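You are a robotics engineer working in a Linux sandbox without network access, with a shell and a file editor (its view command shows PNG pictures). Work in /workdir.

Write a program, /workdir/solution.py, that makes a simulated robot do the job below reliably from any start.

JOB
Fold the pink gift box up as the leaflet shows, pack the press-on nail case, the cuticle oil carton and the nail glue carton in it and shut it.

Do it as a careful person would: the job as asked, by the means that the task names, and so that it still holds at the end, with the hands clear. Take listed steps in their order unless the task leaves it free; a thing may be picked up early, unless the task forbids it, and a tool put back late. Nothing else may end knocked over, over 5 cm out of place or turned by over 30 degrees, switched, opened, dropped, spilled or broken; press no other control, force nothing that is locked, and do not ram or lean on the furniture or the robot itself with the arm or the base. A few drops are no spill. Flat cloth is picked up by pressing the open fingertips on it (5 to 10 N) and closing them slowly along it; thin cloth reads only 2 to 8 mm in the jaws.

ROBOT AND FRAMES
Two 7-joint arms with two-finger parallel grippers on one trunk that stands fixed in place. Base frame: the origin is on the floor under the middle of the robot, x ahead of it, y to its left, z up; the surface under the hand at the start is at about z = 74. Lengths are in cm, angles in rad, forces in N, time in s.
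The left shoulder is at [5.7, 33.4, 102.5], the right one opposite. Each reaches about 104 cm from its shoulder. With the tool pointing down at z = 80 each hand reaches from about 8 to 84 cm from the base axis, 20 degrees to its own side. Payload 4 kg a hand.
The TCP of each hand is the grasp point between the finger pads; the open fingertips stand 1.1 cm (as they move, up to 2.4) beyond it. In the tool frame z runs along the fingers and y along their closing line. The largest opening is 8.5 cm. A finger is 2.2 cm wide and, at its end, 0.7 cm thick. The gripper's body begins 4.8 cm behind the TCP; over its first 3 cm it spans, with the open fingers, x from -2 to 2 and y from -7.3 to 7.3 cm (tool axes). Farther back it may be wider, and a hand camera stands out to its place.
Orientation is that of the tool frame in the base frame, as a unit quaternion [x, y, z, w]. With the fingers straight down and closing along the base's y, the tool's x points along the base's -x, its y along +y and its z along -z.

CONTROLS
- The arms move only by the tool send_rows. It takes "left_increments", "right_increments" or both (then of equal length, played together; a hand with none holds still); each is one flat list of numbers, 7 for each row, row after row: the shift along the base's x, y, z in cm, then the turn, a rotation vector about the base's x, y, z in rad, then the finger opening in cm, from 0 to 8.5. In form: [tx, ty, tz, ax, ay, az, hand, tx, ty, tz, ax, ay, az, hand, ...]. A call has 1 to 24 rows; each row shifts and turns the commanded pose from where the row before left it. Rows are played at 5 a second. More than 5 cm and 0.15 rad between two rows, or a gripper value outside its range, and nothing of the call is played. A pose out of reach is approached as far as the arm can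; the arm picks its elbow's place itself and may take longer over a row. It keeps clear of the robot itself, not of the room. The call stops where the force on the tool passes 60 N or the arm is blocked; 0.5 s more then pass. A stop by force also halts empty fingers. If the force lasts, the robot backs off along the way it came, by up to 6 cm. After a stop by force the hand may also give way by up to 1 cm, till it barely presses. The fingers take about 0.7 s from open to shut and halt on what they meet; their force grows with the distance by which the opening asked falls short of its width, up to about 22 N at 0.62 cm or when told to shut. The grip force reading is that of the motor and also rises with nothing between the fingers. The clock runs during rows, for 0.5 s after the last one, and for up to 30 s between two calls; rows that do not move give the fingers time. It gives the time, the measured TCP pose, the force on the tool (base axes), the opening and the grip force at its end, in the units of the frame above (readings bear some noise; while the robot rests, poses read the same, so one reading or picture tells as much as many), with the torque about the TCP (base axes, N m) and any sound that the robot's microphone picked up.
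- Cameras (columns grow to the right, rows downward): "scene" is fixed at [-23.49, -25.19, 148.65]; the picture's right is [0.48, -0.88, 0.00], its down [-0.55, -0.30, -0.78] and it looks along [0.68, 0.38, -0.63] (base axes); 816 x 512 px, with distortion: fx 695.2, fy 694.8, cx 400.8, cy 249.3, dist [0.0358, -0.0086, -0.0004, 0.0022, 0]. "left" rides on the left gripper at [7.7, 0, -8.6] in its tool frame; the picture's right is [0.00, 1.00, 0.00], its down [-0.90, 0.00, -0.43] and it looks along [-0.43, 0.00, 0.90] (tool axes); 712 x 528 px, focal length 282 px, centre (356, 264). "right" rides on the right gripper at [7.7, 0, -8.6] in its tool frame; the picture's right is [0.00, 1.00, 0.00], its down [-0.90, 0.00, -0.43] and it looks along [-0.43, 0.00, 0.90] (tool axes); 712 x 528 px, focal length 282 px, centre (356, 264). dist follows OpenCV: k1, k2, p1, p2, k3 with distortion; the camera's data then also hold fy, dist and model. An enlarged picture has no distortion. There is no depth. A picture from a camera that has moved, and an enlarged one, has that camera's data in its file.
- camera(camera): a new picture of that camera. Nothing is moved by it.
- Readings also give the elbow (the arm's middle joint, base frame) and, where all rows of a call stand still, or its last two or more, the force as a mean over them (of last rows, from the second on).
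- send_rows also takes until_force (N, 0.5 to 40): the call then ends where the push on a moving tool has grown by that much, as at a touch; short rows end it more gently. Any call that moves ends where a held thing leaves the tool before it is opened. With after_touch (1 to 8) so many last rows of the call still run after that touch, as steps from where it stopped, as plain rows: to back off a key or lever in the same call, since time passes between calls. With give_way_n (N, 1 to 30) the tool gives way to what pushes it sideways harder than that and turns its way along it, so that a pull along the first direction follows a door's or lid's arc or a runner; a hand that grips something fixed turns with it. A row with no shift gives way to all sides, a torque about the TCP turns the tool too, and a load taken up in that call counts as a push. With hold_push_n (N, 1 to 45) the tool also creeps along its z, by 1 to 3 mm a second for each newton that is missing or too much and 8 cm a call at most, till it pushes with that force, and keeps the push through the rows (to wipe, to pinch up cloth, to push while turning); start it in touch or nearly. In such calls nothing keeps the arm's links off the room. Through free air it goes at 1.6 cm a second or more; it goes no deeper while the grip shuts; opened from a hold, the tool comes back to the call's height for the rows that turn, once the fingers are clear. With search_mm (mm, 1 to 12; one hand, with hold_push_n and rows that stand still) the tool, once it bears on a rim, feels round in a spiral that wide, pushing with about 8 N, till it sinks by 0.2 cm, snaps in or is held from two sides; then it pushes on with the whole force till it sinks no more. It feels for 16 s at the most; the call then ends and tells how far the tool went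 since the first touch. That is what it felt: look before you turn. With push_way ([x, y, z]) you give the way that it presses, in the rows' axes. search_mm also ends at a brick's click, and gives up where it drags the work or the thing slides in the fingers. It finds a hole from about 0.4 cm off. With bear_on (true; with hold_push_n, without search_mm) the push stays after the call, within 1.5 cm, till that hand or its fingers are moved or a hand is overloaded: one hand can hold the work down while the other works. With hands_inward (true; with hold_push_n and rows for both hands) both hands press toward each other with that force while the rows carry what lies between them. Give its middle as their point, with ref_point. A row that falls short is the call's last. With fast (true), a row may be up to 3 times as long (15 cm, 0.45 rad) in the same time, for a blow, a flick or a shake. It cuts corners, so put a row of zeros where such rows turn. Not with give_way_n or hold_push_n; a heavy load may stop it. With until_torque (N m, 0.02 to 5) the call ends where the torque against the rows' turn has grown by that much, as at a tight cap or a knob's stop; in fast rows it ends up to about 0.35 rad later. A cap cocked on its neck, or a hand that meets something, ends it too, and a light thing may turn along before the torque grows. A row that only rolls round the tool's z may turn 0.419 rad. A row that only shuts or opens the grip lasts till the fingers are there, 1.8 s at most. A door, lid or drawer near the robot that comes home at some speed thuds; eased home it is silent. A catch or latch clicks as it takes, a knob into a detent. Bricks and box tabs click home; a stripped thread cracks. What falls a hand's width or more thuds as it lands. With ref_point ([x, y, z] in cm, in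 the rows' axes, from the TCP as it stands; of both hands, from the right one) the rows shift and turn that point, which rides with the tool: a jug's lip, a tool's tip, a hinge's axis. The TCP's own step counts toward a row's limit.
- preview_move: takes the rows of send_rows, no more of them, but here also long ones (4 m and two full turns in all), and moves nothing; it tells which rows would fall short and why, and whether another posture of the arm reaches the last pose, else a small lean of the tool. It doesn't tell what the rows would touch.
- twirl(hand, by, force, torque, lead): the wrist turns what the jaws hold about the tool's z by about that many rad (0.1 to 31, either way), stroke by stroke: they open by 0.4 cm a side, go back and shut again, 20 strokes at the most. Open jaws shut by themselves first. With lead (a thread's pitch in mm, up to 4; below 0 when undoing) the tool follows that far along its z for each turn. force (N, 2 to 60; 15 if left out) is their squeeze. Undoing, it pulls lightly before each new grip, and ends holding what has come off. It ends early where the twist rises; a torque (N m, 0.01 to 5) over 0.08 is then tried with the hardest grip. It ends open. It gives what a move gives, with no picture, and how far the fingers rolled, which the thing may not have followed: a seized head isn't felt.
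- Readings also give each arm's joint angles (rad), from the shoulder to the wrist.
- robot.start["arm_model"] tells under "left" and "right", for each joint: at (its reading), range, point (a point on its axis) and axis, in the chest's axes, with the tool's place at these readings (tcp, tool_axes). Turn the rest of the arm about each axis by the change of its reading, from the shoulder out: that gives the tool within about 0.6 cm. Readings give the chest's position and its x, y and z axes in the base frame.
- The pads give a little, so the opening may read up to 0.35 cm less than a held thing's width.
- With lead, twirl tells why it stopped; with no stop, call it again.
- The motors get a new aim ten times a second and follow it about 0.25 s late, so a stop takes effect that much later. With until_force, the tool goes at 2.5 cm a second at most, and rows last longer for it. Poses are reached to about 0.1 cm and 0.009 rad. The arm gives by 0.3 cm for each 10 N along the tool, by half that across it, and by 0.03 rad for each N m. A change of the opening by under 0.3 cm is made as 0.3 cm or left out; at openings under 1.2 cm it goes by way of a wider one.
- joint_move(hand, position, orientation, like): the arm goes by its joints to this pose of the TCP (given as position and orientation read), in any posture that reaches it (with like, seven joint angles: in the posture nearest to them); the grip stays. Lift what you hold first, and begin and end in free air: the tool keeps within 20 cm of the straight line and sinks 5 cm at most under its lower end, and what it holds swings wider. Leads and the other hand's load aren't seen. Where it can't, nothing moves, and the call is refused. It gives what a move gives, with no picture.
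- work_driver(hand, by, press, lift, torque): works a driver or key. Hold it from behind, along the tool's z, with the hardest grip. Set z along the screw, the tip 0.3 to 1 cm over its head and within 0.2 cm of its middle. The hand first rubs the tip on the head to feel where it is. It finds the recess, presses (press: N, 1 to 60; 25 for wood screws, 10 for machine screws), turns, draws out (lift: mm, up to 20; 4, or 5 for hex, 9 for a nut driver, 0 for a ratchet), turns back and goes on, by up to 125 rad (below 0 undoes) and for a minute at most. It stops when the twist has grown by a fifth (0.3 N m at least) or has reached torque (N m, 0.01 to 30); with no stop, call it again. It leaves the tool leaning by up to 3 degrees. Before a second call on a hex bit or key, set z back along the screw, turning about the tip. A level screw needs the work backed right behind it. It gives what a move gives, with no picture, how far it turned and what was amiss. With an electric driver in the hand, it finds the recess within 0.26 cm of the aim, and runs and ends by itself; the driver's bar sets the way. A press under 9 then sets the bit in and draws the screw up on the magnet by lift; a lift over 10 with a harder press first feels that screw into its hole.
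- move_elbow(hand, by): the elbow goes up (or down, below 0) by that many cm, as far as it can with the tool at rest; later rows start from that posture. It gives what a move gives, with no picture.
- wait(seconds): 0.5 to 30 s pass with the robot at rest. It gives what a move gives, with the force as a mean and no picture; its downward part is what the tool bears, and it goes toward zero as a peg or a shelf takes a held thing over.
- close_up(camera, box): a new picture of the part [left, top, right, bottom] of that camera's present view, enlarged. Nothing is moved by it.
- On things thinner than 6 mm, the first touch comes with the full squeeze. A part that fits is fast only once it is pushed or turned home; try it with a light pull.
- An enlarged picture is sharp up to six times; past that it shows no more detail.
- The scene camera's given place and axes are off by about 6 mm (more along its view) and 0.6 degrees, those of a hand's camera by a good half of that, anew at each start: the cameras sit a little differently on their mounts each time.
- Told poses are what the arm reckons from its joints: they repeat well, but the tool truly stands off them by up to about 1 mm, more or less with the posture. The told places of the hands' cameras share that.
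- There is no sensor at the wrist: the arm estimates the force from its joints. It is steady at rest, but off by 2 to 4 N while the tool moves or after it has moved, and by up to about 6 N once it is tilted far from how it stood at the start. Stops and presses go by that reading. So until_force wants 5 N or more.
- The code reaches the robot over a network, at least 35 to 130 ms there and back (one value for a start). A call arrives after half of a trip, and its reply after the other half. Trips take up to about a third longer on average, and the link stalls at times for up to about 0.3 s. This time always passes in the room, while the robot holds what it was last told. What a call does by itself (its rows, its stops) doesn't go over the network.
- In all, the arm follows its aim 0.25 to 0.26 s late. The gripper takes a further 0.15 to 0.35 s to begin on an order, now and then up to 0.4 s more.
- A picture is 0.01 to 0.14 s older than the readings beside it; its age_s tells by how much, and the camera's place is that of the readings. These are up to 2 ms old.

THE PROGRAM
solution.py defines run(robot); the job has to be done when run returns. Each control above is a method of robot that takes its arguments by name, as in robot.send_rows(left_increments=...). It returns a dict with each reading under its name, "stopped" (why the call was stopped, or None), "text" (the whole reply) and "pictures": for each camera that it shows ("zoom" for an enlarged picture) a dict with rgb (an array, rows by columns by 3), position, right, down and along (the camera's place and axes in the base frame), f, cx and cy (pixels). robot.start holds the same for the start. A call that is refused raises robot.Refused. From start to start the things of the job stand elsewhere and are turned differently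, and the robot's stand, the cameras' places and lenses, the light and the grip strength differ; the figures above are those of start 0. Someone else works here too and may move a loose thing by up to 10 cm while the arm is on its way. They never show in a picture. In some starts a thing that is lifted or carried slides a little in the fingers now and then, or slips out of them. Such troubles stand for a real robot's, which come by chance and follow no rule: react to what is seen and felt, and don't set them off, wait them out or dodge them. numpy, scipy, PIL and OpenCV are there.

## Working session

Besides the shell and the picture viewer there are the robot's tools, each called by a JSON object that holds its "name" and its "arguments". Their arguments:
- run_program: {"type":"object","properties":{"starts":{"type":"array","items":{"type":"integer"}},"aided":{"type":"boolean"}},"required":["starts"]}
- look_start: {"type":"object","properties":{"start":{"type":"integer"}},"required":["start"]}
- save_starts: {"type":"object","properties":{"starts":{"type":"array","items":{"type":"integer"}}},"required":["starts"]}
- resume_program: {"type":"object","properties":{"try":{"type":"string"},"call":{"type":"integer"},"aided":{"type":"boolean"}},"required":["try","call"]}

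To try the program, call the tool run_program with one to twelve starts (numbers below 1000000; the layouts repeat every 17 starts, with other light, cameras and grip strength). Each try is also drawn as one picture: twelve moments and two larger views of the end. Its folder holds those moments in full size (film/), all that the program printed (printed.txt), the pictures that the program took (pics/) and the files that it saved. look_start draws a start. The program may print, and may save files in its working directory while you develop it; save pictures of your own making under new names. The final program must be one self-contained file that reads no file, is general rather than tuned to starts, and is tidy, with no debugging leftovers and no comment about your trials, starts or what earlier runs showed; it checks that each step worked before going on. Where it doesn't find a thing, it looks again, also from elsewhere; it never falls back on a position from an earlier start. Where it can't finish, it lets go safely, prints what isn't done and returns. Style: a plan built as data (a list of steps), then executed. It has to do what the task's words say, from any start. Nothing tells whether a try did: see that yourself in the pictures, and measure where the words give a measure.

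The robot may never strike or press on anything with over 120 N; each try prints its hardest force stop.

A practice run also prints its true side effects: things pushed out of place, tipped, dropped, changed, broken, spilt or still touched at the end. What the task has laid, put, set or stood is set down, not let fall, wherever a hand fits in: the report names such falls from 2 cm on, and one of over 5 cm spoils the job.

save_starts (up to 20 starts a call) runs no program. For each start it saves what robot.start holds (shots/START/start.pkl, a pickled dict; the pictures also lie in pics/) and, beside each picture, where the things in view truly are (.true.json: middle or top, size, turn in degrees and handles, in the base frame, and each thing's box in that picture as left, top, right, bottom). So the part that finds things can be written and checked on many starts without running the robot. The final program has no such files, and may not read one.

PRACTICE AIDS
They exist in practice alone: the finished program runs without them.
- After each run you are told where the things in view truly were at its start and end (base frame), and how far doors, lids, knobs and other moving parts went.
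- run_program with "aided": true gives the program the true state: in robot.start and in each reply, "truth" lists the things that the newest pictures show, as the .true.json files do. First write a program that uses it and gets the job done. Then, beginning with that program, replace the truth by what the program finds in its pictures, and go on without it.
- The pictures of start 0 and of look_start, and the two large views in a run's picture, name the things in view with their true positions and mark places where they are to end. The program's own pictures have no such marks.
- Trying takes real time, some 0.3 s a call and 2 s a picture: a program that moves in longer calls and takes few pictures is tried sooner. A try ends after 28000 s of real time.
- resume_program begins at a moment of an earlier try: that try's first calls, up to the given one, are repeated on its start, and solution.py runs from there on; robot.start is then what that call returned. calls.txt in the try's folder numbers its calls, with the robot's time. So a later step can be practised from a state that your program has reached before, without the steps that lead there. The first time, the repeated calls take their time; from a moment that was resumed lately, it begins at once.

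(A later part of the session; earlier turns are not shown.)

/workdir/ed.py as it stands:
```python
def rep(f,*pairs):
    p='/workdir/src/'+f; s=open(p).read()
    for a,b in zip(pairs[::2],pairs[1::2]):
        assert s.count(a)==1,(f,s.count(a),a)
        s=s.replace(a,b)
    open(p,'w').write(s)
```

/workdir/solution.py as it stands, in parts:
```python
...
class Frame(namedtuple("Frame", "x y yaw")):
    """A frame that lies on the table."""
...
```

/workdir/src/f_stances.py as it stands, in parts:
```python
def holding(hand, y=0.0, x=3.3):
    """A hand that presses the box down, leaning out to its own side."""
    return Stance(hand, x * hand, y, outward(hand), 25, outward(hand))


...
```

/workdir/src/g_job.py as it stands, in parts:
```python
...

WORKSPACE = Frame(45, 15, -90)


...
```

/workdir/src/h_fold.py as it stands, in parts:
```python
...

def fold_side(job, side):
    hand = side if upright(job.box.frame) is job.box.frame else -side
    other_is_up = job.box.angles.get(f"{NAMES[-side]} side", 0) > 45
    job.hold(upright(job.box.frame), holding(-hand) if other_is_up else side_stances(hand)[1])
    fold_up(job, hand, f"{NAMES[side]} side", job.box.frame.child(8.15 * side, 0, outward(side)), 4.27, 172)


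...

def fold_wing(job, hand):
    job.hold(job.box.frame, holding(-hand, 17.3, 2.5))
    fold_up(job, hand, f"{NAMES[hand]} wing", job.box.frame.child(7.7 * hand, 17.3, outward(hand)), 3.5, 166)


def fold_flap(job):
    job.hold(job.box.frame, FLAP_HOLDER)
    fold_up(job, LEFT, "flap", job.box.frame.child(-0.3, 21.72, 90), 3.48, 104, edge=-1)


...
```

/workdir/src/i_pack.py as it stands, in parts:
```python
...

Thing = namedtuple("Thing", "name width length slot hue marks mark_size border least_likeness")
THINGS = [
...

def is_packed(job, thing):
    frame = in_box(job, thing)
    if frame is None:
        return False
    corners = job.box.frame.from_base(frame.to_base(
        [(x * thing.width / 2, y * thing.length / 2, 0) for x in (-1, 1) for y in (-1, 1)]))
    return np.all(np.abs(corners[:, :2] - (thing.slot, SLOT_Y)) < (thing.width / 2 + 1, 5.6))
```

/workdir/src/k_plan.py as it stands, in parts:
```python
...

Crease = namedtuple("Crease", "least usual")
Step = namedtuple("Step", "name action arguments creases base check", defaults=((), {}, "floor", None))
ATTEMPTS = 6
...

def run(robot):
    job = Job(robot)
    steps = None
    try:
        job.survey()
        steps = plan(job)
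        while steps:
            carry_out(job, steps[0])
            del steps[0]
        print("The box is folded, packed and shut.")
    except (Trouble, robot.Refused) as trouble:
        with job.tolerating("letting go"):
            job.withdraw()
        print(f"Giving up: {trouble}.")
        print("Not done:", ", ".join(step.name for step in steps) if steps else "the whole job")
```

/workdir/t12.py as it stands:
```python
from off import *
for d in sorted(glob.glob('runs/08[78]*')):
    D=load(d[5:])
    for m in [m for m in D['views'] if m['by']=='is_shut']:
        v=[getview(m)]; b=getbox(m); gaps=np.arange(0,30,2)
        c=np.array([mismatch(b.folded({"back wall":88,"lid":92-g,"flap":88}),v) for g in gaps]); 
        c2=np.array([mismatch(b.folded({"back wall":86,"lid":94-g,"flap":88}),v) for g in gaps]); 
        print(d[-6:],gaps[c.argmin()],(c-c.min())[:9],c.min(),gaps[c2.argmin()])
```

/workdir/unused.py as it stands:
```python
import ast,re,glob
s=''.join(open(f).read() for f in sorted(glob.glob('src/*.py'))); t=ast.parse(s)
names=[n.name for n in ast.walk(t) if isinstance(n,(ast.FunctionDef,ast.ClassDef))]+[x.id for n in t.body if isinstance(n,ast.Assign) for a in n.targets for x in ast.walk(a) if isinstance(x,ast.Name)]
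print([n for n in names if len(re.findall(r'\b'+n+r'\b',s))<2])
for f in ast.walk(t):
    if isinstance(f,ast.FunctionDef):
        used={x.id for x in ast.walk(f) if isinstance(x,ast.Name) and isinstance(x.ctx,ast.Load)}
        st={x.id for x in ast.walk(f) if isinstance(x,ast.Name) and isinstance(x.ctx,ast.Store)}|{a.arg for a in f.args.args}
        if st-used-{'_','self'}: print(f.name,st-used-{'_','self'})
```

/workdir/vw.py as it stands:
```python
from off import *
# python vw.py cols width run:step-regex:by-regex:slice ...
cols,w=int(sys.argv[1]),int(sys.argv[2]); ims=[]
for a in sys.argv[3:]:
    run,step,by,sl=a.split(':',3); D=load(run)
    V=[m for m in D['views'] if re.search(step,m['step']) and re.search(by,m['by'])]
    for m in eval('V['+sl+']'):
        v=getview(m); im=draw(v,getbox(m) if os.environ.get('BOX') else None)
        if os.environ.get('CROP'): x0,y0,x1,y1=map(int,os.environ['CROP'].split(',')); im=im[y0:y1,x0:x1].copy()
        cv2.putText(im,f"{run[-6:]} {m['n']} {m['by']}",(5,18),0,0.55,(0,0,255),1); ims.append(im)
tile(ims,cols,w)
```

{"name": "resume_program", "arguments": {"try": "088_start170647", "call": 429}}

```text
start 170647: the program ran to its end; ended at 989 s after 20 calls; force stops 0; side effects: none; picture: runs/090_start170647/film.png
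truly, at the start (base frame, cm): pink gift box middle [52.4, 28.2, 74.1], turned -127.0 degrees; press-on nail case middle [52.6, -1.2, 75.6], turned -96.0 degrees; pink gift box inside top [52.5, 28.1, 74.3], turned -127.0 degrees; cuticle oil carton middle [51.7, -9.2, 75.8], turned 174.0 degrees; nail glue carton middle [50.9, -15.9, 75.6], turned 174.0 degrees; order board middle [51.8, -8.4, 74.4], turned 174.0 degrees; pink gift box right front ear middle [39.4, 25.1, 74.1], turned to -0.0 degrees (shut 90.0, open 0.0); pink gift box right side middle [46.2, 19.9, 74.1], turned to 0.0 degrees (shut 90.0, open 0.0); pink gift box front wall middle [45.7, 33.2, 74.1], turned to -0.0 degrees (shut 90.0, open 0.0); pink gift box right back ear middle [52.8, 15.0, 74.1], turned to 0.0 degrees (shut 90.0, open 0.0); pink gift box wall top middle [43.7, 34.7, 74.1], turned to -0.0 degrees (shut 90.0, open 0.0); pink gift box inner wall middle [41.8, 36.2, 74.1], turned to -0.0 degrees (shut 90.0, open 0.0); pink gift box back wall middle [59.0, 23.2, 74.1], turned to -0.0 degrees (shut 90.0, open 0.0); pink gift box right lid wing middle [59.9, 10.9, 74.1], turned to 0.0 degrees (shut 90.0, open 0.0); pink gift box left front ear middle [51.7, 41.6, 74.1], turned to -0.0 degrees (shut 90.0, open 0.0); pink gift box left side middle [58.6, 36.4, 74.1], turned to 0.0 degrees (shut 90.0, open 0.0)
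truly, at the end (base frame, cm): pink gift box middle [42.1, 21.3, 74.1], turned -84.0 degrees; pink gift box inside top [42.3, 21.3, 74.3], turned -84.0 degrees; pink gift box left lid wing middle [41.8, 28.9, 76.5], turned to 93.5 degrees (shut 90.0, open 0.0); pink gift box left side middle [41.2, 29.4, 76.3], turned to 89.9 degrees (shut 90.0, open 0.0); pink gift box right lid wing middle [43.5, 13.7, 76.5], turned to 91.1 degrees (shut 90.0, open 0.0); pink gift box right side middle [43.0, 13.2, 76.3], turned to 89.8 degrees (shut 90.0, open 0.0); pink gift box lid middle [42.8, 21.4, 78.1], turned to 96.0 degrees (shut 90.0, open 0.0); pink gift box wall top middle [36.3, 20.7, 78.4], turned to 92.4 degrees (shut 90.0, open 0.0); pink gift box inner wall middle [36.6, 20.7, 76.3], turned to 87.6 degrees (shut 90.0, open 0.0); pink gift box back wall middle [48.3, 22.0, 76.3], turned to 87.3 degrees (shut 90.0, open 0.0); pink gift box front wall middle [36.0, 20.6, 76.3], turned to 89.4 degrees (shut 90.0, open 0.0); pink gift box lid flap middle [37.1, 20.8, 76.1], turned to 82.3 degrees (shut 90.0, open 0.0); order board middle [51.8, -8.4, 74.4], turned 174.0 degrees
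truly, parts that move: pink gift box right front ear turns from 90 (shut) to 0 (open) degrees: -0 at the start, -68.4 to 146.1 on the way, 89.5 at the end; pink gift box right side turns from 90 (shut) to 0 (open) degrees: 0 at the start, 0 to 157.7 on the way, 89.8 at the end; pink gift box front wall turns from 90 (shut) to 0 (open) degrees: -0 at the start, -0 to 90.8 on the way, 89.4 at the end; pink gift box right back ear turns from 90 (shut) to 0 (open) degrees: 0 at the start, -68.4 to 146.6 on the way, 89.4 at the end; pink gift box wall top turns from 90 (shut) to 0 (open) degrees: -0 at the start, -0 to 94 on the way, 92.4 at the end; pink gift box inner wall turns from 90 (shut) to 0 (open) degrees: -0 at the start, -0 to 110.6 on the way, 87.6 at the end; pink gift box back wall turns from 90 (shut) to 0 (open) degrees: -0 at the start, -0.1 to 90.7 on the way, 87.3 at the end; pink gift box right lid wing turns from 90 (shut) to 0 (open) degrees: 0 at the start, 0 to 160.6 on the way, 91.1 at the end
#449 pressing the lid home: Ls~89 Rs~89 Lfe~83 Rfe~84 Lbe~85 Rbe~87 fw~88 wt~92 iw~87 bw~86 lid~92 flap~88 Lw~94 Rw~93 @42,21,-84 g((4.2), 438) F(21, 435)
The box is folded, packed and shut.
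calls 449 t 989 real 20
```

```bash
cd /workdir; sed -i "s#runs/08\[78\]\*#runs/0[89][09]*#; s#'runs/0\[89\]\[09\]\*')#'runs/089*')+glob.glob('runs/090*')#" t12.py; python t12.py; BOX=1 python vw.py 2 600 '089:pressing:is_shut::' '090:pressing:is_shut::'
```

```text
158884 0 [   0  212  317  534  754  975 1199 1425 1679] 1827 0
170647 0 [   0  148  354  510  719  933 1090 1319 1544] 2625 0
```

View /workdir/pics/s.png

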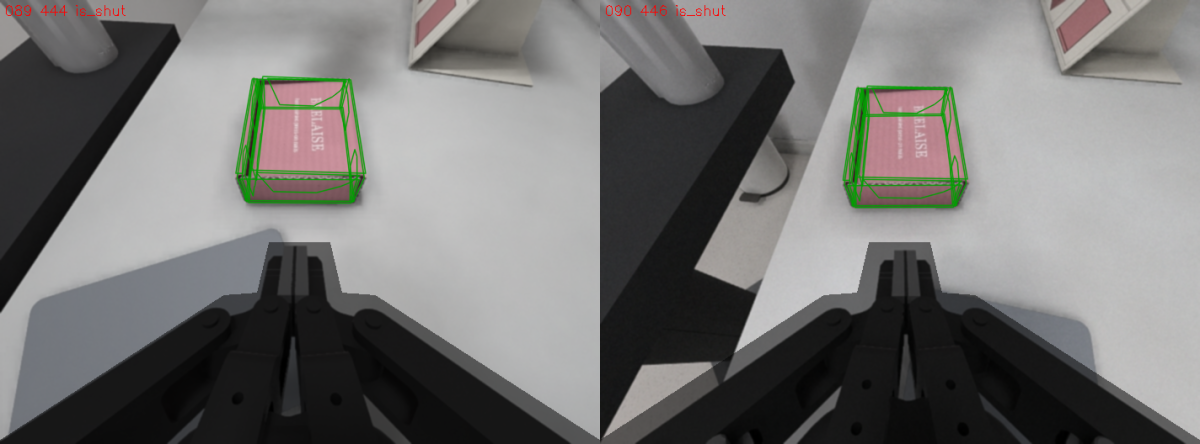

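```bash
cd /workdir; python - <<'E'
from ed import rep
rep('k_plan.py','''    except (Trouble, robot.Refused) as trouble:
''','''    except Exception as trouble:
''','''def run(robot):
''','''def run(robot):
    """Builds the plan and carries it out; where that fails, lets go and prints what is left undone."""
''')
rep('g_job.py','''WORKSPACE = Frame(45, 15, -90)
''','''WORKSPACE = Frame(45, 15, -90)  # the middle of the part of the table that is searched for the box
''')
rep('k_plan.py','''Crease = namedtuple("Crease", "least usual")
''','''# A step's action and check take the job and the step's arguments. Its creases have to end at their least angle
# or more, with the panel named as its base lying on the table.
Crease = namedtuple("Crease", "least usual")
''')
rep('i_pack.py','''Thing = namedtuple(''','''# A thing has its slot across the box, and is known by marks of one hue, set along it within a border.
Thing = namedtuple(''')
rep('f_stances.py','''def holding(hand''','''# ---------------------------------------------------------------- where the hands need room, in the box frame

def holding(hand''')
rep('h_fold.py','''def fold_side(job, side):
''','''def fold_side(job, side):
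    """Raises a side wall with the hand next to it while the other hand holds the floor down."""
''','''def fold_wing(job, hand):
''','''def fold_wing(job, hand):
    """Raises one of the lid's wings while the other hand holds the lid down."""
''','''def fold_flap(job):
''','''def fold_flap(job):
    """Raises the flap at the lid's end."""
''')
rep('i_pack.py','''def is_packed(job, thing):
''','''def is_packed(job, thing):
    """Tells whether a thing is seen lying in its slot."""
''')
E
cat src/*.py > solution.py; python -c "import solution"; python unused.py; awk 'length>120{print FILENAME":"FNR": "length}' solution.py; wc solution.py; grep -n -i -E 'truth|debug|pickle|open\(|start [0-9]|trial' solution.py; cp solution.py data/final1.py; python -c "
ls=[12,10,15,16,11,13,0,7,1,6,3,14]
print([ (13000+i*211)*17+l for i,l in enumerate(ls)])"
```

```text
['run']
has_room {'side'}
 1350  7481 62439 solution.py
[221012, 224597, 228189, 231777, 235359, 238948, 242522, 246116, 249697, 253289, 256873, 260471]
```

{"name": "run_program", "arguments": {"starts": [221012,224597,228189,231777,235359,238948,242522,246116,249697,253289,256873,260471]}}

```text
start 221012: the program ran to its end; ended at 966 s after 428 calls; force stops 0; side effects: none; picture: runs/091_start221012/film.png
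truly, at the start (base frame, cm): pink gift box middle [45.9, 14.9, 74.1], turned -111.0 degrees; press-on nail case middle [44.9, -30.3, 75.6], turned 66.0 degrees; pink gift box inside top [46.0, 14.8, 74.3], turned -111.0 degrees; cuticle oil carton middle [48.2, -23.0, 75.8], turned -24.0 degrees; nail glue carton middle [51.0, -16.8, 75.6], turned -24.0 degrees; order board middle [47.9, -23.8, 74.4], turned -24.0 degrees; pink gift box right side middle [42.1, 5.2, 74.1], turned to 0.0 degrees (shut 90.0, open 0.0); pink gift box front wall middle [38.1, 17.9, 74.1], turned to -0.0 degrees (shut 90.0, open 0.0); pink gift box back wall middle [53.6, 11.8, 74.1], turned to -0.0 degrees (shut 90.0, open 0.0); pink gift box wall top middle [35.8, 18.8, 74.1], turned to -0.0 degrees (shut 90.0, open 0.0); pink gift box right front ear middle [34.2, 8.4, 74.1], turned to -0.0 degrees (shut 90.0, open 0.0); pink gift box right back ear middle [49.8, 2.3, 74.1], turned to 0.0 degrees (shut 90.0, open 0.0); pink gift box inner wall middle [33.5, 19.7, 74.1], turned to -0.0 degrees (shut 90.0, open 0.0); pink gift box left side middle [49.6, 24.5, 74.1], turned to 0.0 degrees (shut 90.0, open 0.0); pink gift box left front ear middle [41.6, 27.6, 74.1], turned to -0.0 degrees (shut 90.0, open 0.0); pink gift box left back ear middle [57.3, 21.5, 74.1], turned to 0.0 degrees (shut 90.0, open 0.0)
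truly, at the end (base frame, cm): pink gift box middle [43.9, 13.7, 74.1], turned -84.0 degrees; pink gift box inside top [44.1, 13.7, 74.3], turned -84.0 degrees; pink gift box right lid wing middle [45.2, 6.1, 76.5], turned to 91.6 degrees (shut 90.0, open 0.0); pink gift box right side middle [44.7, 5.5, 76.3], turned to 89.8 degrees (shut 90.0, open 0.0); pink gift box left lid wing middle [43.7, 21.3, 76.5], turned to 91.6 degrees (shut 90.0, open 0.0); pink gift box left side middle [43.1, 21.8, 76.3], turned to 90.2 degrees (shut 90.0, open 0.0); pink gift box lid middle [44.6, 13.7, 78.1], turned to 96.0 degrees (shut 90.0, open 0.0); pink gift box wall top middle [38.1, 13.1, 78.5], turned to 90.5 degrees (shut 90.0, open 0.0); pink gift box inner wall middle [38.5, 13.1, 76.3], turned to 88.6 degrees (shut 90.0, open 0.0); pink gift box front wall middle [37.7, 13.0, 76.3], turned to 89.3 degrees (shut 90.0, open 0.0); pink gift box lid flap middle [38.9, 13.2, 76.1], turned to 83.4 degrees (shut 90.0, open 0.0); pink gift box back wall middle [50.1, 14.3, 76.3], turned to 87.3 degrees (shut 90.0, open 0.0); order board middle [47.9, -23.8, 74.4], turned -24.0 degrees; gift box leaflet middle [74.9, 47.0, 87.3], turned -78.0 degrees
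truly, parts that move: pink gift box right side turns from 90 (shut) to 0 (open) degrees: 0 at the start, 0 to 158.5 on the way, 89.8 at the end; pink gift box front wall turns from 90 (shut) to 0 (open) degrees: -0 at the start, -0.3 to 90.7 on the way, 89.3 at the end; pink gift box back wall turns from 90 (shut) to 0 (open) degrees: -0 at the start, -0.7 to 90.6 on the way, 87.3 at the end; pink gift box wall top turns from 90 (shut) to 0 (open) degrees: -0 at the start, -0 to 93.8 on the way, 90.5 at the end; pink gift box right front ear turns from 90 (shut) to 0 (open) degrees: -0 at the start, -71.2 to 146.9 on the way, 89.5 at the end; pink gift box right back ear turns from 90 (shut) to 0 (open) degrees: 0 at the start, -71.1 to 145.9 on the way, 89.4 at the end; pink gift box inner wall turns from 90 (shut) to 0 (open) degrees: -0 at the start, -0 to 127.9 on the way, 88.6 at the end; pink gift box left side turns from 90 (shut) to 0 (open) degrees: 0 at the start, 0 to 159.2 on the way, 90.2 at the end
The box is folded, packed and shut.

start 224597: the program ran to its end; ended at 975 s after 439 calls; force stops 0; side effects: none; picture: runs/091_start224597/film.png
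truly, at the start (base frame, cm): pink gift box middle [42.5, 5.5, 74.1], turned -71.0 degrees; press-on nail case middle [37.1, -17.9, 75.6], turned -4.0 degrees; pink gift box inside top [42.6, 5.6, 74.3], turned -71.0 degrees; cuticle oil carton middle [45.1, -18.5, 75.8], turned -94.0 degrees; nail glue carton middle [51.9, -19.0, 75.6], turned -94.0 degrees; pink gift box left side middle [39.1, 15.3, 74.1], turned to 0.0 degrees (shut 90.0, open 0.0); pink gift box left back ear middle [46.9, 17.9, 74.1], turned to 0.0 degrees (shut 90.0, open 0.0); pink gift box back wall middle [50.3, 8.2, 74.1], turned to -0.0 degrees (shut 90.0, open 0.0); pink gift box left lid wing middle [55.0, 19.6, 74.1], turned to 0.0 degrees (shut 90.0, open 0.0); pink gift box lid middle [57.7, 10.8, 74.1], turned to -0.0 degrees (shut 90.0, open 0.0); pink gift box front wall middle [34.6, 2.8, 74.1], turned to -0.0 degrees (shut 90.0, open 0.0); pink gift box left front ear middle [31.0, 12.5, 74.1], turned to -0.0 degrees (shut 90.0, open 0.0); order board middle [44.3, -18.4, 74.4], turned -94.0 degrees; pink gift box wall top middle [32.2, 2.0, 74.1], turned to -0.0 degrees (shut 90.0, open 0.0); pink gift box right side middle [45.8, -4.2, 74.1], turned to 0.0 degrees (shut 90.0, open 0.0); pink gift box right back ear middle [53.6, -1.5, 74.1], turned to 0.0 degrees (shut 90.0, open 0.0)
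truly, at the end (base frame, cm): pink gift box middle [40.4, 3.6, 74.1], turned -84.0 degrees; pink gift box inside top [40.6, 3.6, 74.3], turned -84.0 degrees; pink gift box left lid wing middle [40.1, 11.2, 76.5], turned to 91.9 degrees (shut 90.0, open 0.0); pink gift box right lid wing middle [41.8, -3.9, 76.5], turned to 93.1 degrees (shut 90.0, open 0.0); pink gift box right side middle [41.3, -4.5, 76.3], turned to 89.8 degrees (shut 90.0, open 0.0); pink gift box left side middle [39.5, 11.7, 76.3], turned to 89.8 degrees (shut 90.0, open 0.0); pink gift box lid middle [41.1, 3.7, 78.1], turned to 96.0 degrees (shut 90.0, open 0.0); pink gift box wall top middle [34.6, 2.9, 78.4], turned to 90.9 degrees (shut 90.0, open 0.0); order board middle [44.3, -18.4, 74.4], turned -94.0 degrees; pink gift box inner wall middle [35.0, 3.0, 76.3], turned to 88.2 degrees (shut 90.0, open 0.0); pink gift box front wall middle [34.3, 2.9, 76.3], turned to 89.3 degrees (shut 90.0, open 0.0); pink gift box lid flap middle [35.4, 3.0, 76.1], turned to 83.4 degrees (shut 90.0, open 0.0); pink gift box back wall middle [46.7, 4.3, 76.3], turned to 87.3 degrees (shut 90.0, open 0.0); gift box leaflet middle [72.3, 42.9, 87.3], turned -95.0 degrees
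truly, parts that move: pink gift box left side turns from 90 (shut) to 0 (open) degrees: 0 at the start, 0 to 158 on the way, 89.8 at the end; pink gift box left back ear turns from 90 (shut) to 0 (open) degrees: 0 at the start, -69.4 to 147.2 on the way, 89.4 at the end; pink gift box back wall turns from 90 (shut) to 0 (open) degrees: -0 at the start, -0.1 to 90.7 on the way, 87.3 at the end; pink gift box left lid wing turns from 90 (shut) to 0 (open) degrees: 0 at the start, 0 to 162.3 on the way, 91.9 at the end; pink gift box lid turns from 90 (shut) to 0 (open) degrees: -0 at the start, -0.2 to 96.1 on the way, 96 at the end; pink gift box front wall turns from 90 (shut) to 0 (open) degrees: -0 at the start, -0 to 90.7 on the way, 89.3 at the end; pink gift box left front ear turns from 90 (shut) to 0 (open) degrees: -0 at the start, -69.5 to 148.2 on the way, 89.5 at the end; pink gift box wall top turns from 90 (shut) to 0 (open) degrees: -0 at the start, -0 to 93.8 on the way, 90.9 at the end
packing the cuticle oil carton: the cuticle oil carton is not between the fingers
packing the cuticle oil carton: not done yet
The box is folded, packed and shut.

start 228189: the program ran to its end; ended at 1025 s after 441 calls; force stops 0; side effects: none; picture: runs/091_start228189/film.png
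truly, at the start (base frame, cm): pink gift box middle [44.6, 23.1, 74.1], turned -93.0 degrees; press-on nail case middle [45.9, -9.3, 75.6], turned -129.0 degrees; pink gift box inside top [44.8, 23.1, 74.3], turned -93.0 degrees; cuticle oil carton middle [40.9, -15.5, 75.8], turned 141.0 degrees; nail glue carton middle [36.6, -20.8, 75.6], turned 141.0 degrees; order board middle [41.4, -14.9, 74.4], turned 141.0 degrees; pink gift box front wall middle [36.3, 23.5, 74.1], turned to -0.0 degrees (shut 90.0, open 0.0); pink gift box right side middle [44.1, 12.8, 74.1], turned to 0.0 degrees (shut 90.0, open 0.0); pink gift box wall top middle [33.8, 23.6, 74.1], turned to -0.0 degrees (shut 90.0, open 0.0); pink gift box right front ear middle [35.6, 13.2, 74.1], turned to -0.0 degrees (shut 90.0, open 0.0); pink gift box inner wall middle [31.4, 23.7, 74.1], turned to -0.0 degrees (shut 90.0, open 0.0); pink gift box back wall middle [52.9, 22.7, 74.1], turned to -0.0 degrees (shut 90.0, open 0.0); pink gift box left side middle [45.1, 33.4, 74.1], turned to 0.0 degrees (shut 90.0, open 0.0); pink gift box right back ear middle [52.3, 12.4, 74.1], turned to 0.0 degrees (shut 90.0, open 0.0); pink gift box left front ear middle [36.6, 33.8, 74.1], turned to -0.0 degrees (shut 90.0, open 0.0); pink gift box left back ear middle [53.4, 33.0, 74.1], turned to 0.0 degrees (shut 90.0, open 0.0)
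truly, at the end (base frame, cm): pink gift box middle [45.3, 14.7, 74.1], turned -84.0 degrees; pink gift box inside top [45.5, 14.7, 74.3], turned -84.0 degrees; pink gift box left lid wing middle [45.1, 22.3, 76.5], turned to 93.1 degrees (shut 90.0, open 0.0); pink gift box left side middle [44.5, 22.8, 76.3], turned to 89.8 degrees (shut 90.0, open 0.0); pink gift box right lid wing middle [46.6, 7.0, 76.5], turned to 89.5 degrees (shut 90.0, open 0.0); pink gift box right side middle [46.1, 6.5, 76.3], turned to 89.8 degrees (shut 90.0, open 0.0); pink gift box lid middle [46.0, 14.7, 78.1], turned to 96.0 degrees (shut 90.0, open 0.0); pink gift box wall top middle [39.5, 14.1, 78.4], turned to 92.6 degrees (shut 90.0, open 0.0); pink gift box back wall middle [51.5, 15.3, 76.3], turned to 87.3 degrees (shut 90.0, open 0.0); pink gift box inner wall middle [39.8, 14.1, 76.3], turned to 86.4 degrees (shut 90.0, open 0.0); pink gift box front wall middle [39.1, 14.1, 76.3], turned to 89.3 degrees (shut 90.0, open 0.0); pink gift box lid flap middle [40.3, 14.2, 76.1], turned to 83.4 degrees (shut 90.0, open 0.0); order board middle [41.4, -14.9, 74.4], turned 141.0 degrees; gift box leaflet middle [70.6, 55.6, 87.3], turned -89.0 degrees
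truly, parts that move: pink gift box front wall turns from 90 (shut) to 0 (open) degrees: -0 at the start, -0 to 90.8 on the way, 89.3 at the end; pink gift box right side turns from 90 (shut) to 0 (open) degrees: 0 at the start, 0 to 157.1 on the way, 89.8 at the end; pink gift box wall top turns from 90 (shut) to 0 (open) degrees: -0 at the start, -0 to 98.6 on the way, 92.6 at the end; pink gift box right front ear turns from 90 (shut) to 0 (open) degrees: -0 at the start, -66.4 to 146.8 on the way, 89.5 at the end; pink gift box inner wall turns from 90 (shut) to 0 (open) degrees: -0 at the start, -0 to 108.6 on the way, 86.4 at the end; pink gift box back wall turns from 90 (shut) to 0 (open) degrees: -0 at the start, -0.1 to 90.7 on the way, 87.3 at the end; pink gift box left side turns from 90 (shut) to 0 (open) degrees: 0 at the start, 0 to 159.5 on the way, 89.8 at the end; pink gift box right back ear turns from 90 (shut) to 0 (open) degrees: 0 at the start, -66.3 to 146.8 on the way, 89.4 at the end
packing the press-on nail case: the press-on nail case has slipped from the fingers
packing the press-on nail case: not done yet
The box is folded, packed and shut.

start 231777: the program ran to its end; ended at 985 s after 427 calls; force stops 0; side effects: none; picture: runs/091_start231777/film.png
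truly, at the start (base frame, cm): pink gift box middle [52.1, 24.0, 74.1], turned -118.0 degrees; press-on nail case middle [60.0, -2.9, 75.6], turned -134.0 degrees; pink gift box inside top [52.2, 24.0, 74.3], turned -118.0 degrees; cuticle oil carton middle [54.4, -8.7, 75.8], turned 136.0 degrees; nail glue carton middle [49.7, -13.5, 75.6], turned 136.0 degrees; order board middle [55.0, -8.1, 74.4], turned 136.0 degrees; pink gift box front wall middle [44.7, 28.0, 74.1], turned to -0.0 degrees (shut 90.0, open 0.0); pink gift box wall top middle [42.5, 29.1, 74.1], turned to -0.0 degrees (shut 90.0, open 0.0); pink gift box inner wall middle [40.4, 30.3, 74.1], turned to -0.0 degrees (shut 90.0, open 0.0); pink gift box left front ear middle [49.4, 37.1, 74.1], turned to -0.0 degrees (shut 90.0, open 0.0); pink gift box left side middle [56.9, 33.1, 74.1], turned to 0.0 degrees (shut 90.0, open 0.0); pink gift box right front ear middle [39.7, 19.0, 74.1], turned to -0.0 degrees (shut 90.0, open 0.0); pink gift box right side middle [47.2, 14.9, 74.1], turned to 0.0 degrees (shut 90.0, open 0.0); pink gift box back wall middle [59.4, 20.1, 74.1], turned to -0.0 degrees (shut 90.0, open 0.0); pink gift box left back ear middle [64.2, 29.2, 74.1], turned to 0.0 degrees (shut 90.0, open 0.0); pink gift box right back ear middle [54.5, 11.1, 74.1], turned to 0.0 degrees (shut 90.0, open 0.0)
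truly, at the end (base frame, cm): pink gift box middle [42.2, 20.6, 74.1], turned -84.0 degrees; pink gift box inside top [42.4, 20.6, 74.3], turned -84.0 degrees; pink gift box left lid wing middle [42.0, 28.2, 76.5], turned to 92.0 degrees (shut 90.0, open 0.0); pink gift box left side middle [41.4, 28.7, 76.3], turned to 89.8 degrees (shut 90.0, open 0.0); pink gift box right lid wing middle [43.5, 13.0, 76.5], turned to 90.3 degrees (shut 90.0, open 0.0); pink gift box right side middle [43.0, 12.5, 76.3], turned to 89.8 degrees (shut 90.0, open 0.0); pink gift box lid middle [42.9, 20.7, 78.1], turned to 96.0 degrees (shut 90.0, open 0.0); pink gift box wall top middle [36.4, 20.0, 78.5], turned to 90.6 degrees (shut 90.0, open 0.0); pink gift box inner wall middle [36.7, 20.0, 76.3], turned to 90.0 degrees (shut 90.0, open 0.0); pink gift box back wall middle [48.5, 21.2, 76.3], turned to 87.3 degrees (shut 90.0, open 0.0); pink gift box front wall middle [36.1, 20.0, 76.3], turned to 89.4 degrees (shut 90.0, open 0.0); pink gift box lid flap middle [37.2, 20.1, 76.1], turned to 81.7 degrees (shut 90.0, open 0.0); order board middle [55.0, -8.1, 74.4], turned 136.0 degrees
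truly, parts that move: pink gift box front wall turns from 90 (shut) to 0 (open) degrees: -0 at the start, -0.3 to 90.7 on the way, 89.4 at the end; pink gift box wall top turns from 90 (shut) to 0 (open) degrees: -0 at the start, -0 to 93.8 on the way, 90.6 at the end; pink gift box inner wall turns from 90 (shut) to 0 (open) degrees: -0 at the start, -0 to 123.9 on the way, 90 at the end; pink gift box left front ear turns from 90 (shut) to 0 (open) degrees: -0 at the start, -72.7 to 145.9 on the way, 89.5 at the end; pink gift box left side turns from 90 (shut) to 0 (open) degrees: 0 at the start, 0 to 159 on the way, 89.8 at the end; pink gift box right front ear turns from 90 (shut) to 0 (open) degrees: -0 at the start, -59.5 to 147.1 on the way, 89.5 at the end; pink gift box right side turns from 90 (shut) to 0 (open) degrees: 0 at the start, 0 to 155.1 on the way, 89.8 at the end; pink gift box back wall turns from 90 (shut) to 0 (open) degrees: -0 at the start, -0.2 to 90.6 on the way, 87.3 at the end
The box is folded, packed and shut.

start 235359: the program ran to its end; ended at 953 s after 425 calls; force stops 0; side effects: none; picture: runs/091_start235359/film.png
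truly, at the start (base frame, cm): pink gift box middle [37.3, 3.8, 74.1], turned -98.0 degrees; press-on nail case middle [46.6, -30.1, 75.6], turned 156.0 degrees; pink gift box inside top [37.5, 3.8, 74.3], turned -98.0 degrees; cuticle oil carton middle [39.3, -26.8, 75.8], turned 66.0 degrees; nail glue carton middle [33.1, -24.0, 75.6], turned 66.0 degrees; pink gift box back wall middle [45.5, 2.7, 74.1], turned to -0.0 degrees (shut 90.0, open 0.0); pink gift box front wall middle [29.0, 5.0, 74.1], turned to -0.0 degrees (shut 90.0, open 0.0); pink gift box right side middle [35.8, -6.4, 74.1], turned to 0.0 degrees (shut 90.0, open 0.0); pink gift box left side middle [38.7, 14.0, 74.1], turned to 0.0 degrees (shut 90.0, open 0.0); pink gift box wall top middle [26.6, 5.3, 74.1], turned to -0.0 degrees (shut 90.0, open 0.0); pink gift box right back ear middle [44.0, -7.5, 74.1], turned to 0.0 degrees (shut 90.0, open 0.0); pink gift box right front ear middle [27.4, -5.2, 74.1], turned to -0.0 degrees (shut 90.0, open 0.0); pink gift box inner wall middle [24.1, 5.7, 74.1], turned to -0.0 degrees (shut 90.0, open 0.0); pink gift box left back ear middle [46.9, 12.9, 74.1], turned to 0.0 degrees (shut 90.0, open 0.0); pink gift box left front ear middle [30.3, 15.2, 74.1], turned to -0.0 degrees (shut 90.0, open 0.0); pink gift box lid middle [53.3, 1.6, 74.1], turned to -0.0 degrees (shut 90.0, open 0.0)
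truly, at the end (base frame, cm): pink gift box middle [37.7, -3.5, 74.1], turned -84.0 degrees; pink gift box inside top [37.8, -3.4, 74.3], turned -84.0 degrees; pink gift box left lid wing middle [37.4, 4.2, 76.5], turned to 92.1 degrees (shut 90.0, open 0.0); pink gift box left side middle [36.9, 4.7, 76.3], turned to 89.8 degrees (shut 90.0, open 0.0); pink gift box right lid wing middle [39.0, -11.0, 76.5], turned to 91.0 degrees (shut 90.0, open 0.0); pink gift box right side middle [38.5, -11.6, 76.3], turned to 90.0 degrees (shut 90.0, open 0.0); pink gift box lid middle [38.4, -3.4, 78.1], turned to 96.0 degrees (shut 90.0, open 0.0); pink gift box wall top middle [31.9, -4.0, 78.4], turned to 92.4 degrees (shut 90.0, open 0.0); order board middle [40.0, -27.1, 74.4], turned 66.0 degrees; pink gift box back wall middle [43.9, -2.8, 76.3], turned to 87.3 degrees (shut 90.0, open 0.0); pink gift box inner wall middle [32.2, -4.0, 76.3], turned to 86.7 degrees (shut 90.0, open 0.0); pink gift box front wall middle [31.5, -4.1, 76.3], turned to 89.3 degrees (shut 90.0, open 0.0); pink gift box lid flap middle [32.7, -4.0, 76.1], turned to 83.4 degrees (shut 90.0, open 0.0); gift box leaflet middle [63.7, 37.9, 87.3], turned -74.0 degrees
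truly, parts that move: pink gift box back wall turns from 90 (shut) to 0 (open) degrees: -0 at the start, -0.1 to 90.6 on the way, 87.3 at the end; pink gift box front wall turns from 90 (shut) to 0 (open) degrees: -0 at the start, -0 to 90.6 on the way, 89.3 at the end; pink gift box right side turns from 90 (shut) to 0 (open) degrees: 0 at the start, 0 to 158.5 on the way, 90 at the end; pink gift box left side turns from 90 (shut) to 0 (open) degrees: 0 at the start, 0 to 159.8 on the way, 89.8 at the end; pink gift box wall top turns from 90 (shut) to 0 (open) degrees: -0 at the start, -0 to 98.3 on the way, 92.4 at the end; pink gift box right back ear turns from 90 (shut) to 0 (open) degrees: 0 at the start, -71.1 to 148 on the way, 89.4 at the end; pink gift box right front ear turns from 90 (shut) to 0 (open) degrees: -0 at the start, -71.2 to 149.5 on the way, 89.5 at the end; pink gift box inner wall turns from 90 (shut) to 0 (open) degrees: -0 at the start, -0 to 109.2 on the way, 86.7 at the end
The box is folded, packed and shut.

start 238948: the program ran to its end; ended at 990 s after 426 calls; force stops 0; side effects: none; picture: runs/091_start238948/film.png
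truly, at the start (base frame, cm): pink gift box middle [50.5, 16.4, 74.1], turned -102.0 degrees; press-on nail case middle [43.4, -4.7, 75.6], turned -97.0 degrees; pink gift box inside top [50.7, 16.4, 74.3], turned -102.0 degrees; cuticle oil carton middle [42.4, -12.6, 75.8], turned 173.0 degrees; nail glue carton middle [41.5, -19.4, 75.6], turned 173.0 degrees; pink gift box left side middle [52.6, 26.5, 74.1], turned to 0.0 degrees (shut 90.0, open 0.0); pink gift box left front ear middle [44.2, 28.2, 74.1], turned to -0.0 degrees (shut 90.0, open 0.0); pink gift box front wall middle [42.4, 18.1, 74.1], turned to -0.0 degrees (shut 90.0, open 0.0); pink gift box wall top middle [39.9, 18.6, 74.1], turned to -0.0 degrees (shut 90.0, open 0.0); pink gift box left back ear middle [60.7, 24.8, 74.1], turned to 0.0 degrees (shut 90.0, open 0.0); pink gift box inner wall middle [37.5, 19.1, 74.1], turned to -0.0 degrees (shut 90.0, open 0.0); pink gift box back wall middle [58.7, 14.7, 74.1], turned to -0.0 degrees (shut 90.0, open 0.0); pink gift box right side middle [48.4, 6.3, 74.1], turned to 0.0 degrees (shut 90.0, open 0.0); pink gift box right front ear middle [40.1, 8.0, 74.1], turned to -0.0 degrees (shut 90.0, open 0.0); order board middle [42.5, -11.8, 74.4], turned 173.0 degrees; pink gift box left lid wing middle [68.4, 22.2, 74.1], turned to 0.0 degrees (shut 90.0, open 0.0)
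truly, at the end (base frame, cm): pink gift box middle [45.1, 14.6, 74.1], turned -84.0 degrees; pink gift box inside top [45.3, 14.6, 74.3], turned -84.0 degrees; pink gift box left lid wing middle [44.9, 22.3, 76.5], turned to 92.4 degrees (shut 90.0, open 0.0); pink gift box left side middle [44.4, 22.7, 76.3], turned to 90.2 degrees (shut 90.0, open 0.0); pink gift box right lid wing middle [46.4, 7.1, 76.5], turned to 91.5 degrees (shut 90.0, open 0.0); pink gift box right side middle [45.9, 6.5, 76.3], turned to 89.8 degrees (shut 90.0, open 0.0); pink gift box lid middle [45.8, 14.7, 78.1], turned to 96.0 degrees (shut 90.0, open 0.0); pink gift box wall top middle [39.3, 14.1, 78.5], turned to 90.6 degrees (shut 90.0, open 0.0); pink gift box inner wall middle [39.7, 14.1, 76.3], turned to 88.4 degrees (shut 90.0, open 0.0); pink gift box back wall middle [51.4, 15.2, 76.3], turned to 87.3 degrees (shut 90.0, open 0.0); pink gift box front wall middle [39.0, 14.0, 76.3], turned to 89.3 degrees (shut 90.0, open 0.0); pink gift box lid flap middle [40.1, 14.1, 76.1], turned to 83.4 degrees (shut 90.0, open 0.0); order board middle [42.5, -11.8, 74.4], turned 173.0 degrees; gift box leaflet middle [75.5, 54.3, 87.3], turned -90.0 degrees
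truly, parts that move: pink gift box left side turns from 90 (shut) to 0 (open) degrees: 0 at the start, 0 to 159.3 on the way, 90.2 at the end; pink gift box left front ear turns from 90 (shut) to 0 (open) degrees: -0 at the start, -73.8 to 146.9 on the way, 89.5 at the end; pink gift box front wall turns from 90 (shut) to 0 (open) degrees: -0 at the start, -0 to 90.7 on the way, 89.3 at the end; pink gift box wall top turns from 90 (shut) to 0 (open) degrees: -0 at the start, -0 to 93.7 on the way, 90.6 at the end; pink gift box left back ear turns from 90 (shut) to 0 (open) degrees: 0 at the start, -73.7 to 147.8 on the way, 89.4 at the end; pink gift box inner wall turns from 90 (shut) to 0 (open) degrees: -0 at the start, -0 to 130.6 on the way, 88.4 at the end; pink gift box back wall turns from 90 (shut) to 0 (open) degrees: -0 at the start, -0.2 to 90.6 on the way, 87.3 at the end; pink gift box right side turns from 90 (shut) to 0 (open) degrees: 0 at the start, 0 to 158 on the way, 89.8 at the end
The box is folded, packed and shut.

start 242522: the program ran to its end; ended at 977 s after 440 calls; force stops 0; side effects: none; picture: runs/091_start242522/film.png
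truly, at the start (base frame, cm): pink gift box middle [42.1, 19.0, 74.1], turned -144.0 degrees; press-on nail case middle [49.4, -16.4, 75.6], turned 175.0 degrees; pink gift box inside top [42.2, 18.9, 74.3], turned -144.0 degrees; cuticle oil carton middle [41.4, -15.7, 75.8], turned 85.0 degrees; nail glue carton middle [34.6, -15.2, 75.6], turned 85.0 degrees; order board middle [42.2, -15.8, 74.4], turned 85.0 degrees; pink gift box left back ear middle [55.2, 18.4, 74.1], turned to 0.0 degrees (shut 90.0, open 0.0); pink gift box left side middle [50.4, 25.1, 74.1], turned to 0.0 degrees (shut 90.0, open 0.0); pink gift box back wall middle [47.0, 12.3, 74.1], turned to -0.0 degrees (shut 90.0, open 0.0); pink gift box left lid wing middle [59.2, 11.2, 74.1], turned to 0.0 degrees (shut 90.0, open 0.0); pink gift box left front ear middle [45.4, 32.0, 74.1], turned to -0.0 degrees (shut 90.0, open 0.0); pink gift box lid middle [51.5, 6.0, 74.1], turned to -0.0 degrees (shut 90.0, open 0.0); pink gift box front wall middle [37.2, 25.8, 74.1], turned to -0.0 degrees (shut 90.0, open 0.0); pink gift box wall top middle [35.7, 27.8, 74.1], turned to -0.0 degrees (shut 90.0, open 0.0); pink gift box right back ear middle [38.6, 6.3, 74.1], turned to 0.0 degrees (shut 90.0, open 0.0); pink gift box right side middle [33.7, 13.0, 74.1], turned to 0.0 degrees (shut 90.0, open 0.0)
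truly, at the end (base frame, cm): pink gift box middle [45.0, 12.6, 74.1], turned -84.0 degrees; pink gift box inside top [45.2, 12.6, 74.3], turned -84.0 degrees; pink gift box left lid wing middle [44.8, 20.3, 76.5], turned to 92.0 degrees (shut 90.0, open 0.0); pink gift box left side middle [44.2, 20.7, 76.3], turned to 89.9 degrees (shut 90.0, open 0.0); pink gift box right lid wing middle [46.3, 5.0, 76.5], turned to 89.5 degrees (shut 90.0, open 0.0); pink gift box right side middle [45.9, 4.5, 76.3], turned to 89.8 degrees (shut 90.0, open 0.0); pink gift box lid middle [45.8, 12.7, 78.1], turned to 96.1 degrees (shut 90.0, open 0.0); pink gift box wall top middle [39.2, 12.0, 78.4], turned to 90.8 degrees (shut 90.0, open 0.0); pink gift box back wall middle [51.3, 13.2, 76.3], turned to 87.3 degrees (shut 90.0, open 0.0); pink gift box inner wall middle [39.6, 12.1, 76.3], turned to 89.6 degrees (shut 90.0, open 0.0); pink gift box front wall middle [38.9, 12.0, 76.3], turned to 89.4 degrees (shut 90.0, open 0.0); pink gift box lid flap middle [40.0, 12.1, 76.1], turned to 81.8 degrees (shut 90.0, open 0.0); order board middle [42.2, -15.8, 74.4], turned 85.0 degrees; gift box leaflet middle [65.4, 53.3, 87.3], turned -103.0 degrees
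truly, parts that move: pink gift box left back ear turns from 90 (shut) to 0 (open) degrees: 0 at the start, -74 to 146.4 on the way, 89.4 at the end; pink gift box left side turns from 90 (shut) to 0 (open) degrees: 0 at the start, 0 to 159.4 on the way, 89.9 at the end; pink gift box back wall turns from 90 (shut) to 0 (open) degrees: -0 at the start, -0.2 to 90.6 on the way, 87.3 at the end; pink gift box left lid wing turns from 90 (shut) to 0 (open) degrees: 0 at the start, 0 to 163.4 on the way, 92 at the end; pink gift box left front ear turns from 90 (shut) to 0 (open) degrees: -0 at the start, -74.1 to 147.1 on the way, 89.5 at the end; pink gift box lid turns from 90 (shut) to 0 (open) degrees: -0 at the start, -0.2 to 96.2 on the way, 96.1 at the end; pink gift box front wall turns from 90 (shut) to 0 (open) degrees: -0 at the start, -0 to 90.8 on the way, 89.4 at the end; pink gift box wall top turns from 90 (shut) to 0 (open) degrees: -0 at the start, -0 to 93.9 on the way, 90.8 at the end
packing the cuticle oil carton: the cuticle oil carton has slipped from the fingers
packing the cuticle oil carton: not done yet
The box is folded, packed and shut.

start 246116: the program ran to its end; ended at 977 s after 431 calls; force stops 0; side effects: none; picture: runs/091_start246116/film.png
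truly, at the start (base frame, cm): pink gift box middle [39.7, 1.9, 74.2], turned 45.0 degrees; press-on nail case middle [42.9, -33.1, 75.7], turned 117.0 degrees; pink gift box inside top [39.6, 2.1, 74.3], turned 45.0 degrees; cuticle oil carton middle [39.3, -26.0, 75.8], turned 27.0 degrees; nail glue carton middle [36.2, -20.0, 75.7], turned 27.0 degrees; pink gift box back wall middle [33.8, 7.8, 74.2], turned to -0.0 degrees (shut 90.0, open 0.0); pink gift box left side middle [32.4, -5.4, 74.2], turned to -0.2 degrees (shut 90.0, open 0.0); pink gift box front wall middle [45.6, -3.9, 74.2], turned to -0.0 degrees (shut 90.0, open 0.0); pink gift box left back ear middle [26.6, 0.5, 74.2], turned to 0.0 degrees (shut 90.0, open 0.0); order board middle [39.7, -26.7, 74.4], turned 27.0 degrees; pink gift box right side middle [47.0, 9.3, 74.2], turned to 0.0 degrees (shut 90.0, open 0.0); pink gift box right back ear middle [41.1, 15.1, 74.2], turned to 0.0 degrees (shut 90.0, open 0.0); pink gift box wall top middle [47.4, -5.7, 74.2], turned to -0.0 degrees (shut 90.0, open 0.0); pink gift box lid middle [28.3, 13.3, 74.2], turned to 0.0 degrees (shut 90.0, open 0.0); pink gift box left front ear middle [38.5, -11.4, 74.2], turned to -0.2 degrees (shut 90.0, open 0.0); pink gift box right front ear middle [53.0, 3.2, 74.2], turned to -0.0 degrees (shut 90.0, open 0.0)
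truly, at the end (base frame, cm): pink gift box middle [40.8, 2.2, 74.1], turned -85.0 degrees; pink gift box inside top [40.9, 2.2, 74.3], turned -85.0 degrees; pink gift box left lid wing middle [40.6, 9.8, 76.5], turned to 92.1 degrees (shut 90.0, open 0.0); pink gift box left side middle [40.0, 10.3, 76.3], turned to 89.9 degrees (shut 90.0, open 0.0); pink gift box right lid wing middle [42.0, -5.4, 76.5], turned to 91.8 degrees (shut 90.0, open 0.0); pink gift box right side middle [41.5, -5.9, 76.3], turned to 90.0 degrees (shut 90.0, open 0.0); pink gift box lid middle [41.5, 2.2, 78.1], turned to 96.0 degrees (shut 90.0, open 0.0); pink gift box wall top middle [35.0, 1.6, 78.4], turned to 90.6 degrees (shut 90.0, open 0.0); pink gift box back wall middle [47.0, 2.8, 76.3], turned to 87.3 degrees (shut 90.0, open 0.0); pink gift box inner wall middle [35.3, 1.6, 76.3], turned to 89.9 degrees (shut 90.0, open 0.0); pink gift box front wall middle [34.6, 1.6, 76.3], turned to 89.4 degrees (shut 90.0, open 0.0); pink gift box lid flap middle [35.7, 1.7, 76.1], turned to 81.6 degrees (shut 90.0, open 0.0); order board middle [39.6, -26.7, 74.4], turned 28.0 degrees; gift box leaflet middle [66.9, 43.8, 87.3], turned -100.0 degrees
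truly, parts that move: pink gift box back wall turns from 90 (shut) to 0 (open) degrees: -0 at the start, -0.2 to 90.6 on the way, 87.3 at the end; pink gift box left side turns from 90 (shut) to 0 (open) degrees: -0.2 at the start, -0.2 to 158.9 on the way, 89.9 at the end; pink gift box front wall turns from 90 (shut) to 0 (open) degrees: -0 at the start, -0 to 90.8 on the way, 89.4 at the end; pink gift box left back ear turns from 90 (shut) to 0 (open) degrees: 0 at the start, -72.4 to 146.4 on the way, 89.4 at the end; pink gift box right side turns from 90 (shut) to 0 (open) degrees: 0 at the start, 0 to 159.2 on the way, 90 at the end; pink gift box right back ear turns from 90 (shut) to 0 (open) degrees: 0 at the start, -73.3 to 149 on the way, 89.4 at the end; pink gift box wall top turns from 90 (shut) to 0 (open) degrees: -0 at the start, -0 to 93.8 on the way, 90.6 at the end; pink gift box lid turns from 90 (shut) to 0 (open) degrees: 0 at the start, -0.2 to 96.2 on the way, 96 at the end
The box is folded, packed and shut.

start 249697: the program ran to its end; ended at 966 s after 429 calls; force stops 0; side effects: none; picture: runs/091_start249697/film.png
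truly, at the start (base frame, cm): pink gift box middle [52.4, 28.2, 74.1], turned -127.0 degrees; press-on nail case middle [52.6, -1.2, 75.6], turned -96.0 degrees; pink gift box inside top [52.5, 28.1, 74.3], turned -127.0 degrees; cuticle oil carton middle [51.7, -9.2, 75.8], turned 174.0 degrees; nail glue carton middle [50.9, -15.9, 75.6], turned 174.0 degrees; order board middle [51.8, -8.4, 74.4], turned 174.0 degrees; pink gift box right side middle [46.2, 19.9, 74.1], turned to 0.0 degrees (shut 90.0, open 0.0); pink gift box right back ear middle [52.8, 15.0, 74.1], turned to 0.0 degrees (shut 90.0, open 0.0); pink gift box back wall middle [59.0, 23.2, 74.1], turned to -0.0 degrees (shut 90.0, open 0.0); pink gift box right front ear middle [39.4, 25.1, 74.1], turned to -0.0 degrees (shut 90.0, open 0.0); pink gift box front wall middle [45.7, 33.2, 74.1], turned to -0.0 degrees (shut 90.0, open 0.0); pink gift box wall top middle [43.7, 34.7, 74.1], turned to -0.0 degrees (shut 90.0, open 0.0); pink gift box right lid wing middle [59.9, 10.9, 74.1], turned to 0.0 degrees (shut 90.0, open 0.0); pink gift box inner wall middle [41.8, 36.2, 74.1], turned to -0.0 degrees (shut 90.0, open 0.0); pink gift box lid middle [65.3, 18.5, 74.1], turned to -0.0 degrees (shut 90.0, open 0.0); pink gift box left side middle [58.6, 36.4, 74.1], turned to 0.0 degrees (shut 90.0, open 0.0)
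truly, at the end (base frame, cm): pink gift box middle [42.3, 21.0, 74.1], turned -85.0 degrees; pink gift box inside top [42.5, 21.0, 74.3], turned -85.0 degrees; pink gift box left lid wing middle [42.2, 28.6, 76.5], turned to 92.7 degrees (shut 90.0, open 0.0); pink gift box left side middle [41.6, 29.1, 76.3], turned to 89.8 degrees (shut 90.0, open 0.0); pink gift box right lid wing middle [43.5, 13.4, 76.5], turned to 89.7 degrees (shut 90.0, open 0.0); pink gift box right side middle [43.0, 12.9, 76.3], turned to 89.8 degrees (shut 90.0, open 0.0); pink gift box lid middle [43.0, 21.1, 78.1], turned to 96.0 degrees (shut 90.0, open 0.0); pink gift box wall top middle [36.5, 20.5, 78.4], turned to 91.6 degrees (shut 90.0, open 0.0); pink gift box back wall middle [48.5, 21.5, 76.3], turned to 87.3 degrees (shut 90.0, open 0.0); pink gift box inner wall middle [36.9, 20.5, 76.3], turned to 87.4 degrees (shut 90.0, open 0.0); pink gift box front wall middle [36.1, 20.5, 76.3], turned to 89.3 degrees (shut 90.0, open 0.0); pink gift box lid flap middle [37.3, 20.6, 76.1], turned to 83.4 degrees (shut 90.0, open 0.0); order board middle [51.8, -8.4, 74.4], turned 174.0 degrees
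truly, parts that move: pink gift box right side turns from 90 (shut) to 0 (open) degrees: 0 at the start, 0 to 154.7 on the way, 89.8 at the end; pink gift box right back ear turns from 90 (shut) to 0 (open) degrees: 0 at the start, -58.4 to 148.6 on the way, 89.3 at the end; pink gift box back wall turns from 90 (shut) to 0 (open) degrees: -0 at the start, -0.2 to 90.6 on the way, 87.3 at the end; pink gift box right front ear turns from 90 (shut) to 0 (open) degrees: -0 at the start, -58.4 to 147.9 on the way, 89.5 at the end; pink gift box front wall turns from 90 (shut) to 0 (open) degrees: -0 at the start, -0.2 to 90.7 on the way, 89.3 at the end; pink gift box wall top turns from 90 (shut) to 0 (open) degrees: -0 at the start, -0 to 97.6 on the way, 91.6 at the end; pink gift box right lid wing turns from 90 (shut) to 0 (open) degrees: 0 at the start, 0 to 158.7 on the way, 89.7 at the end; pink gift box inner wall turns from 90 (shut) to 0 (open) degrees: -0 at the start, -0 to 109.5 on the way, 87.4 at the end
The box is folded, packed and shut.

start 253289: the program ran to its end; ended at 1104 s after 486 calls; force stops 0; side effects: none; picture: runs/091_start253289/film.png
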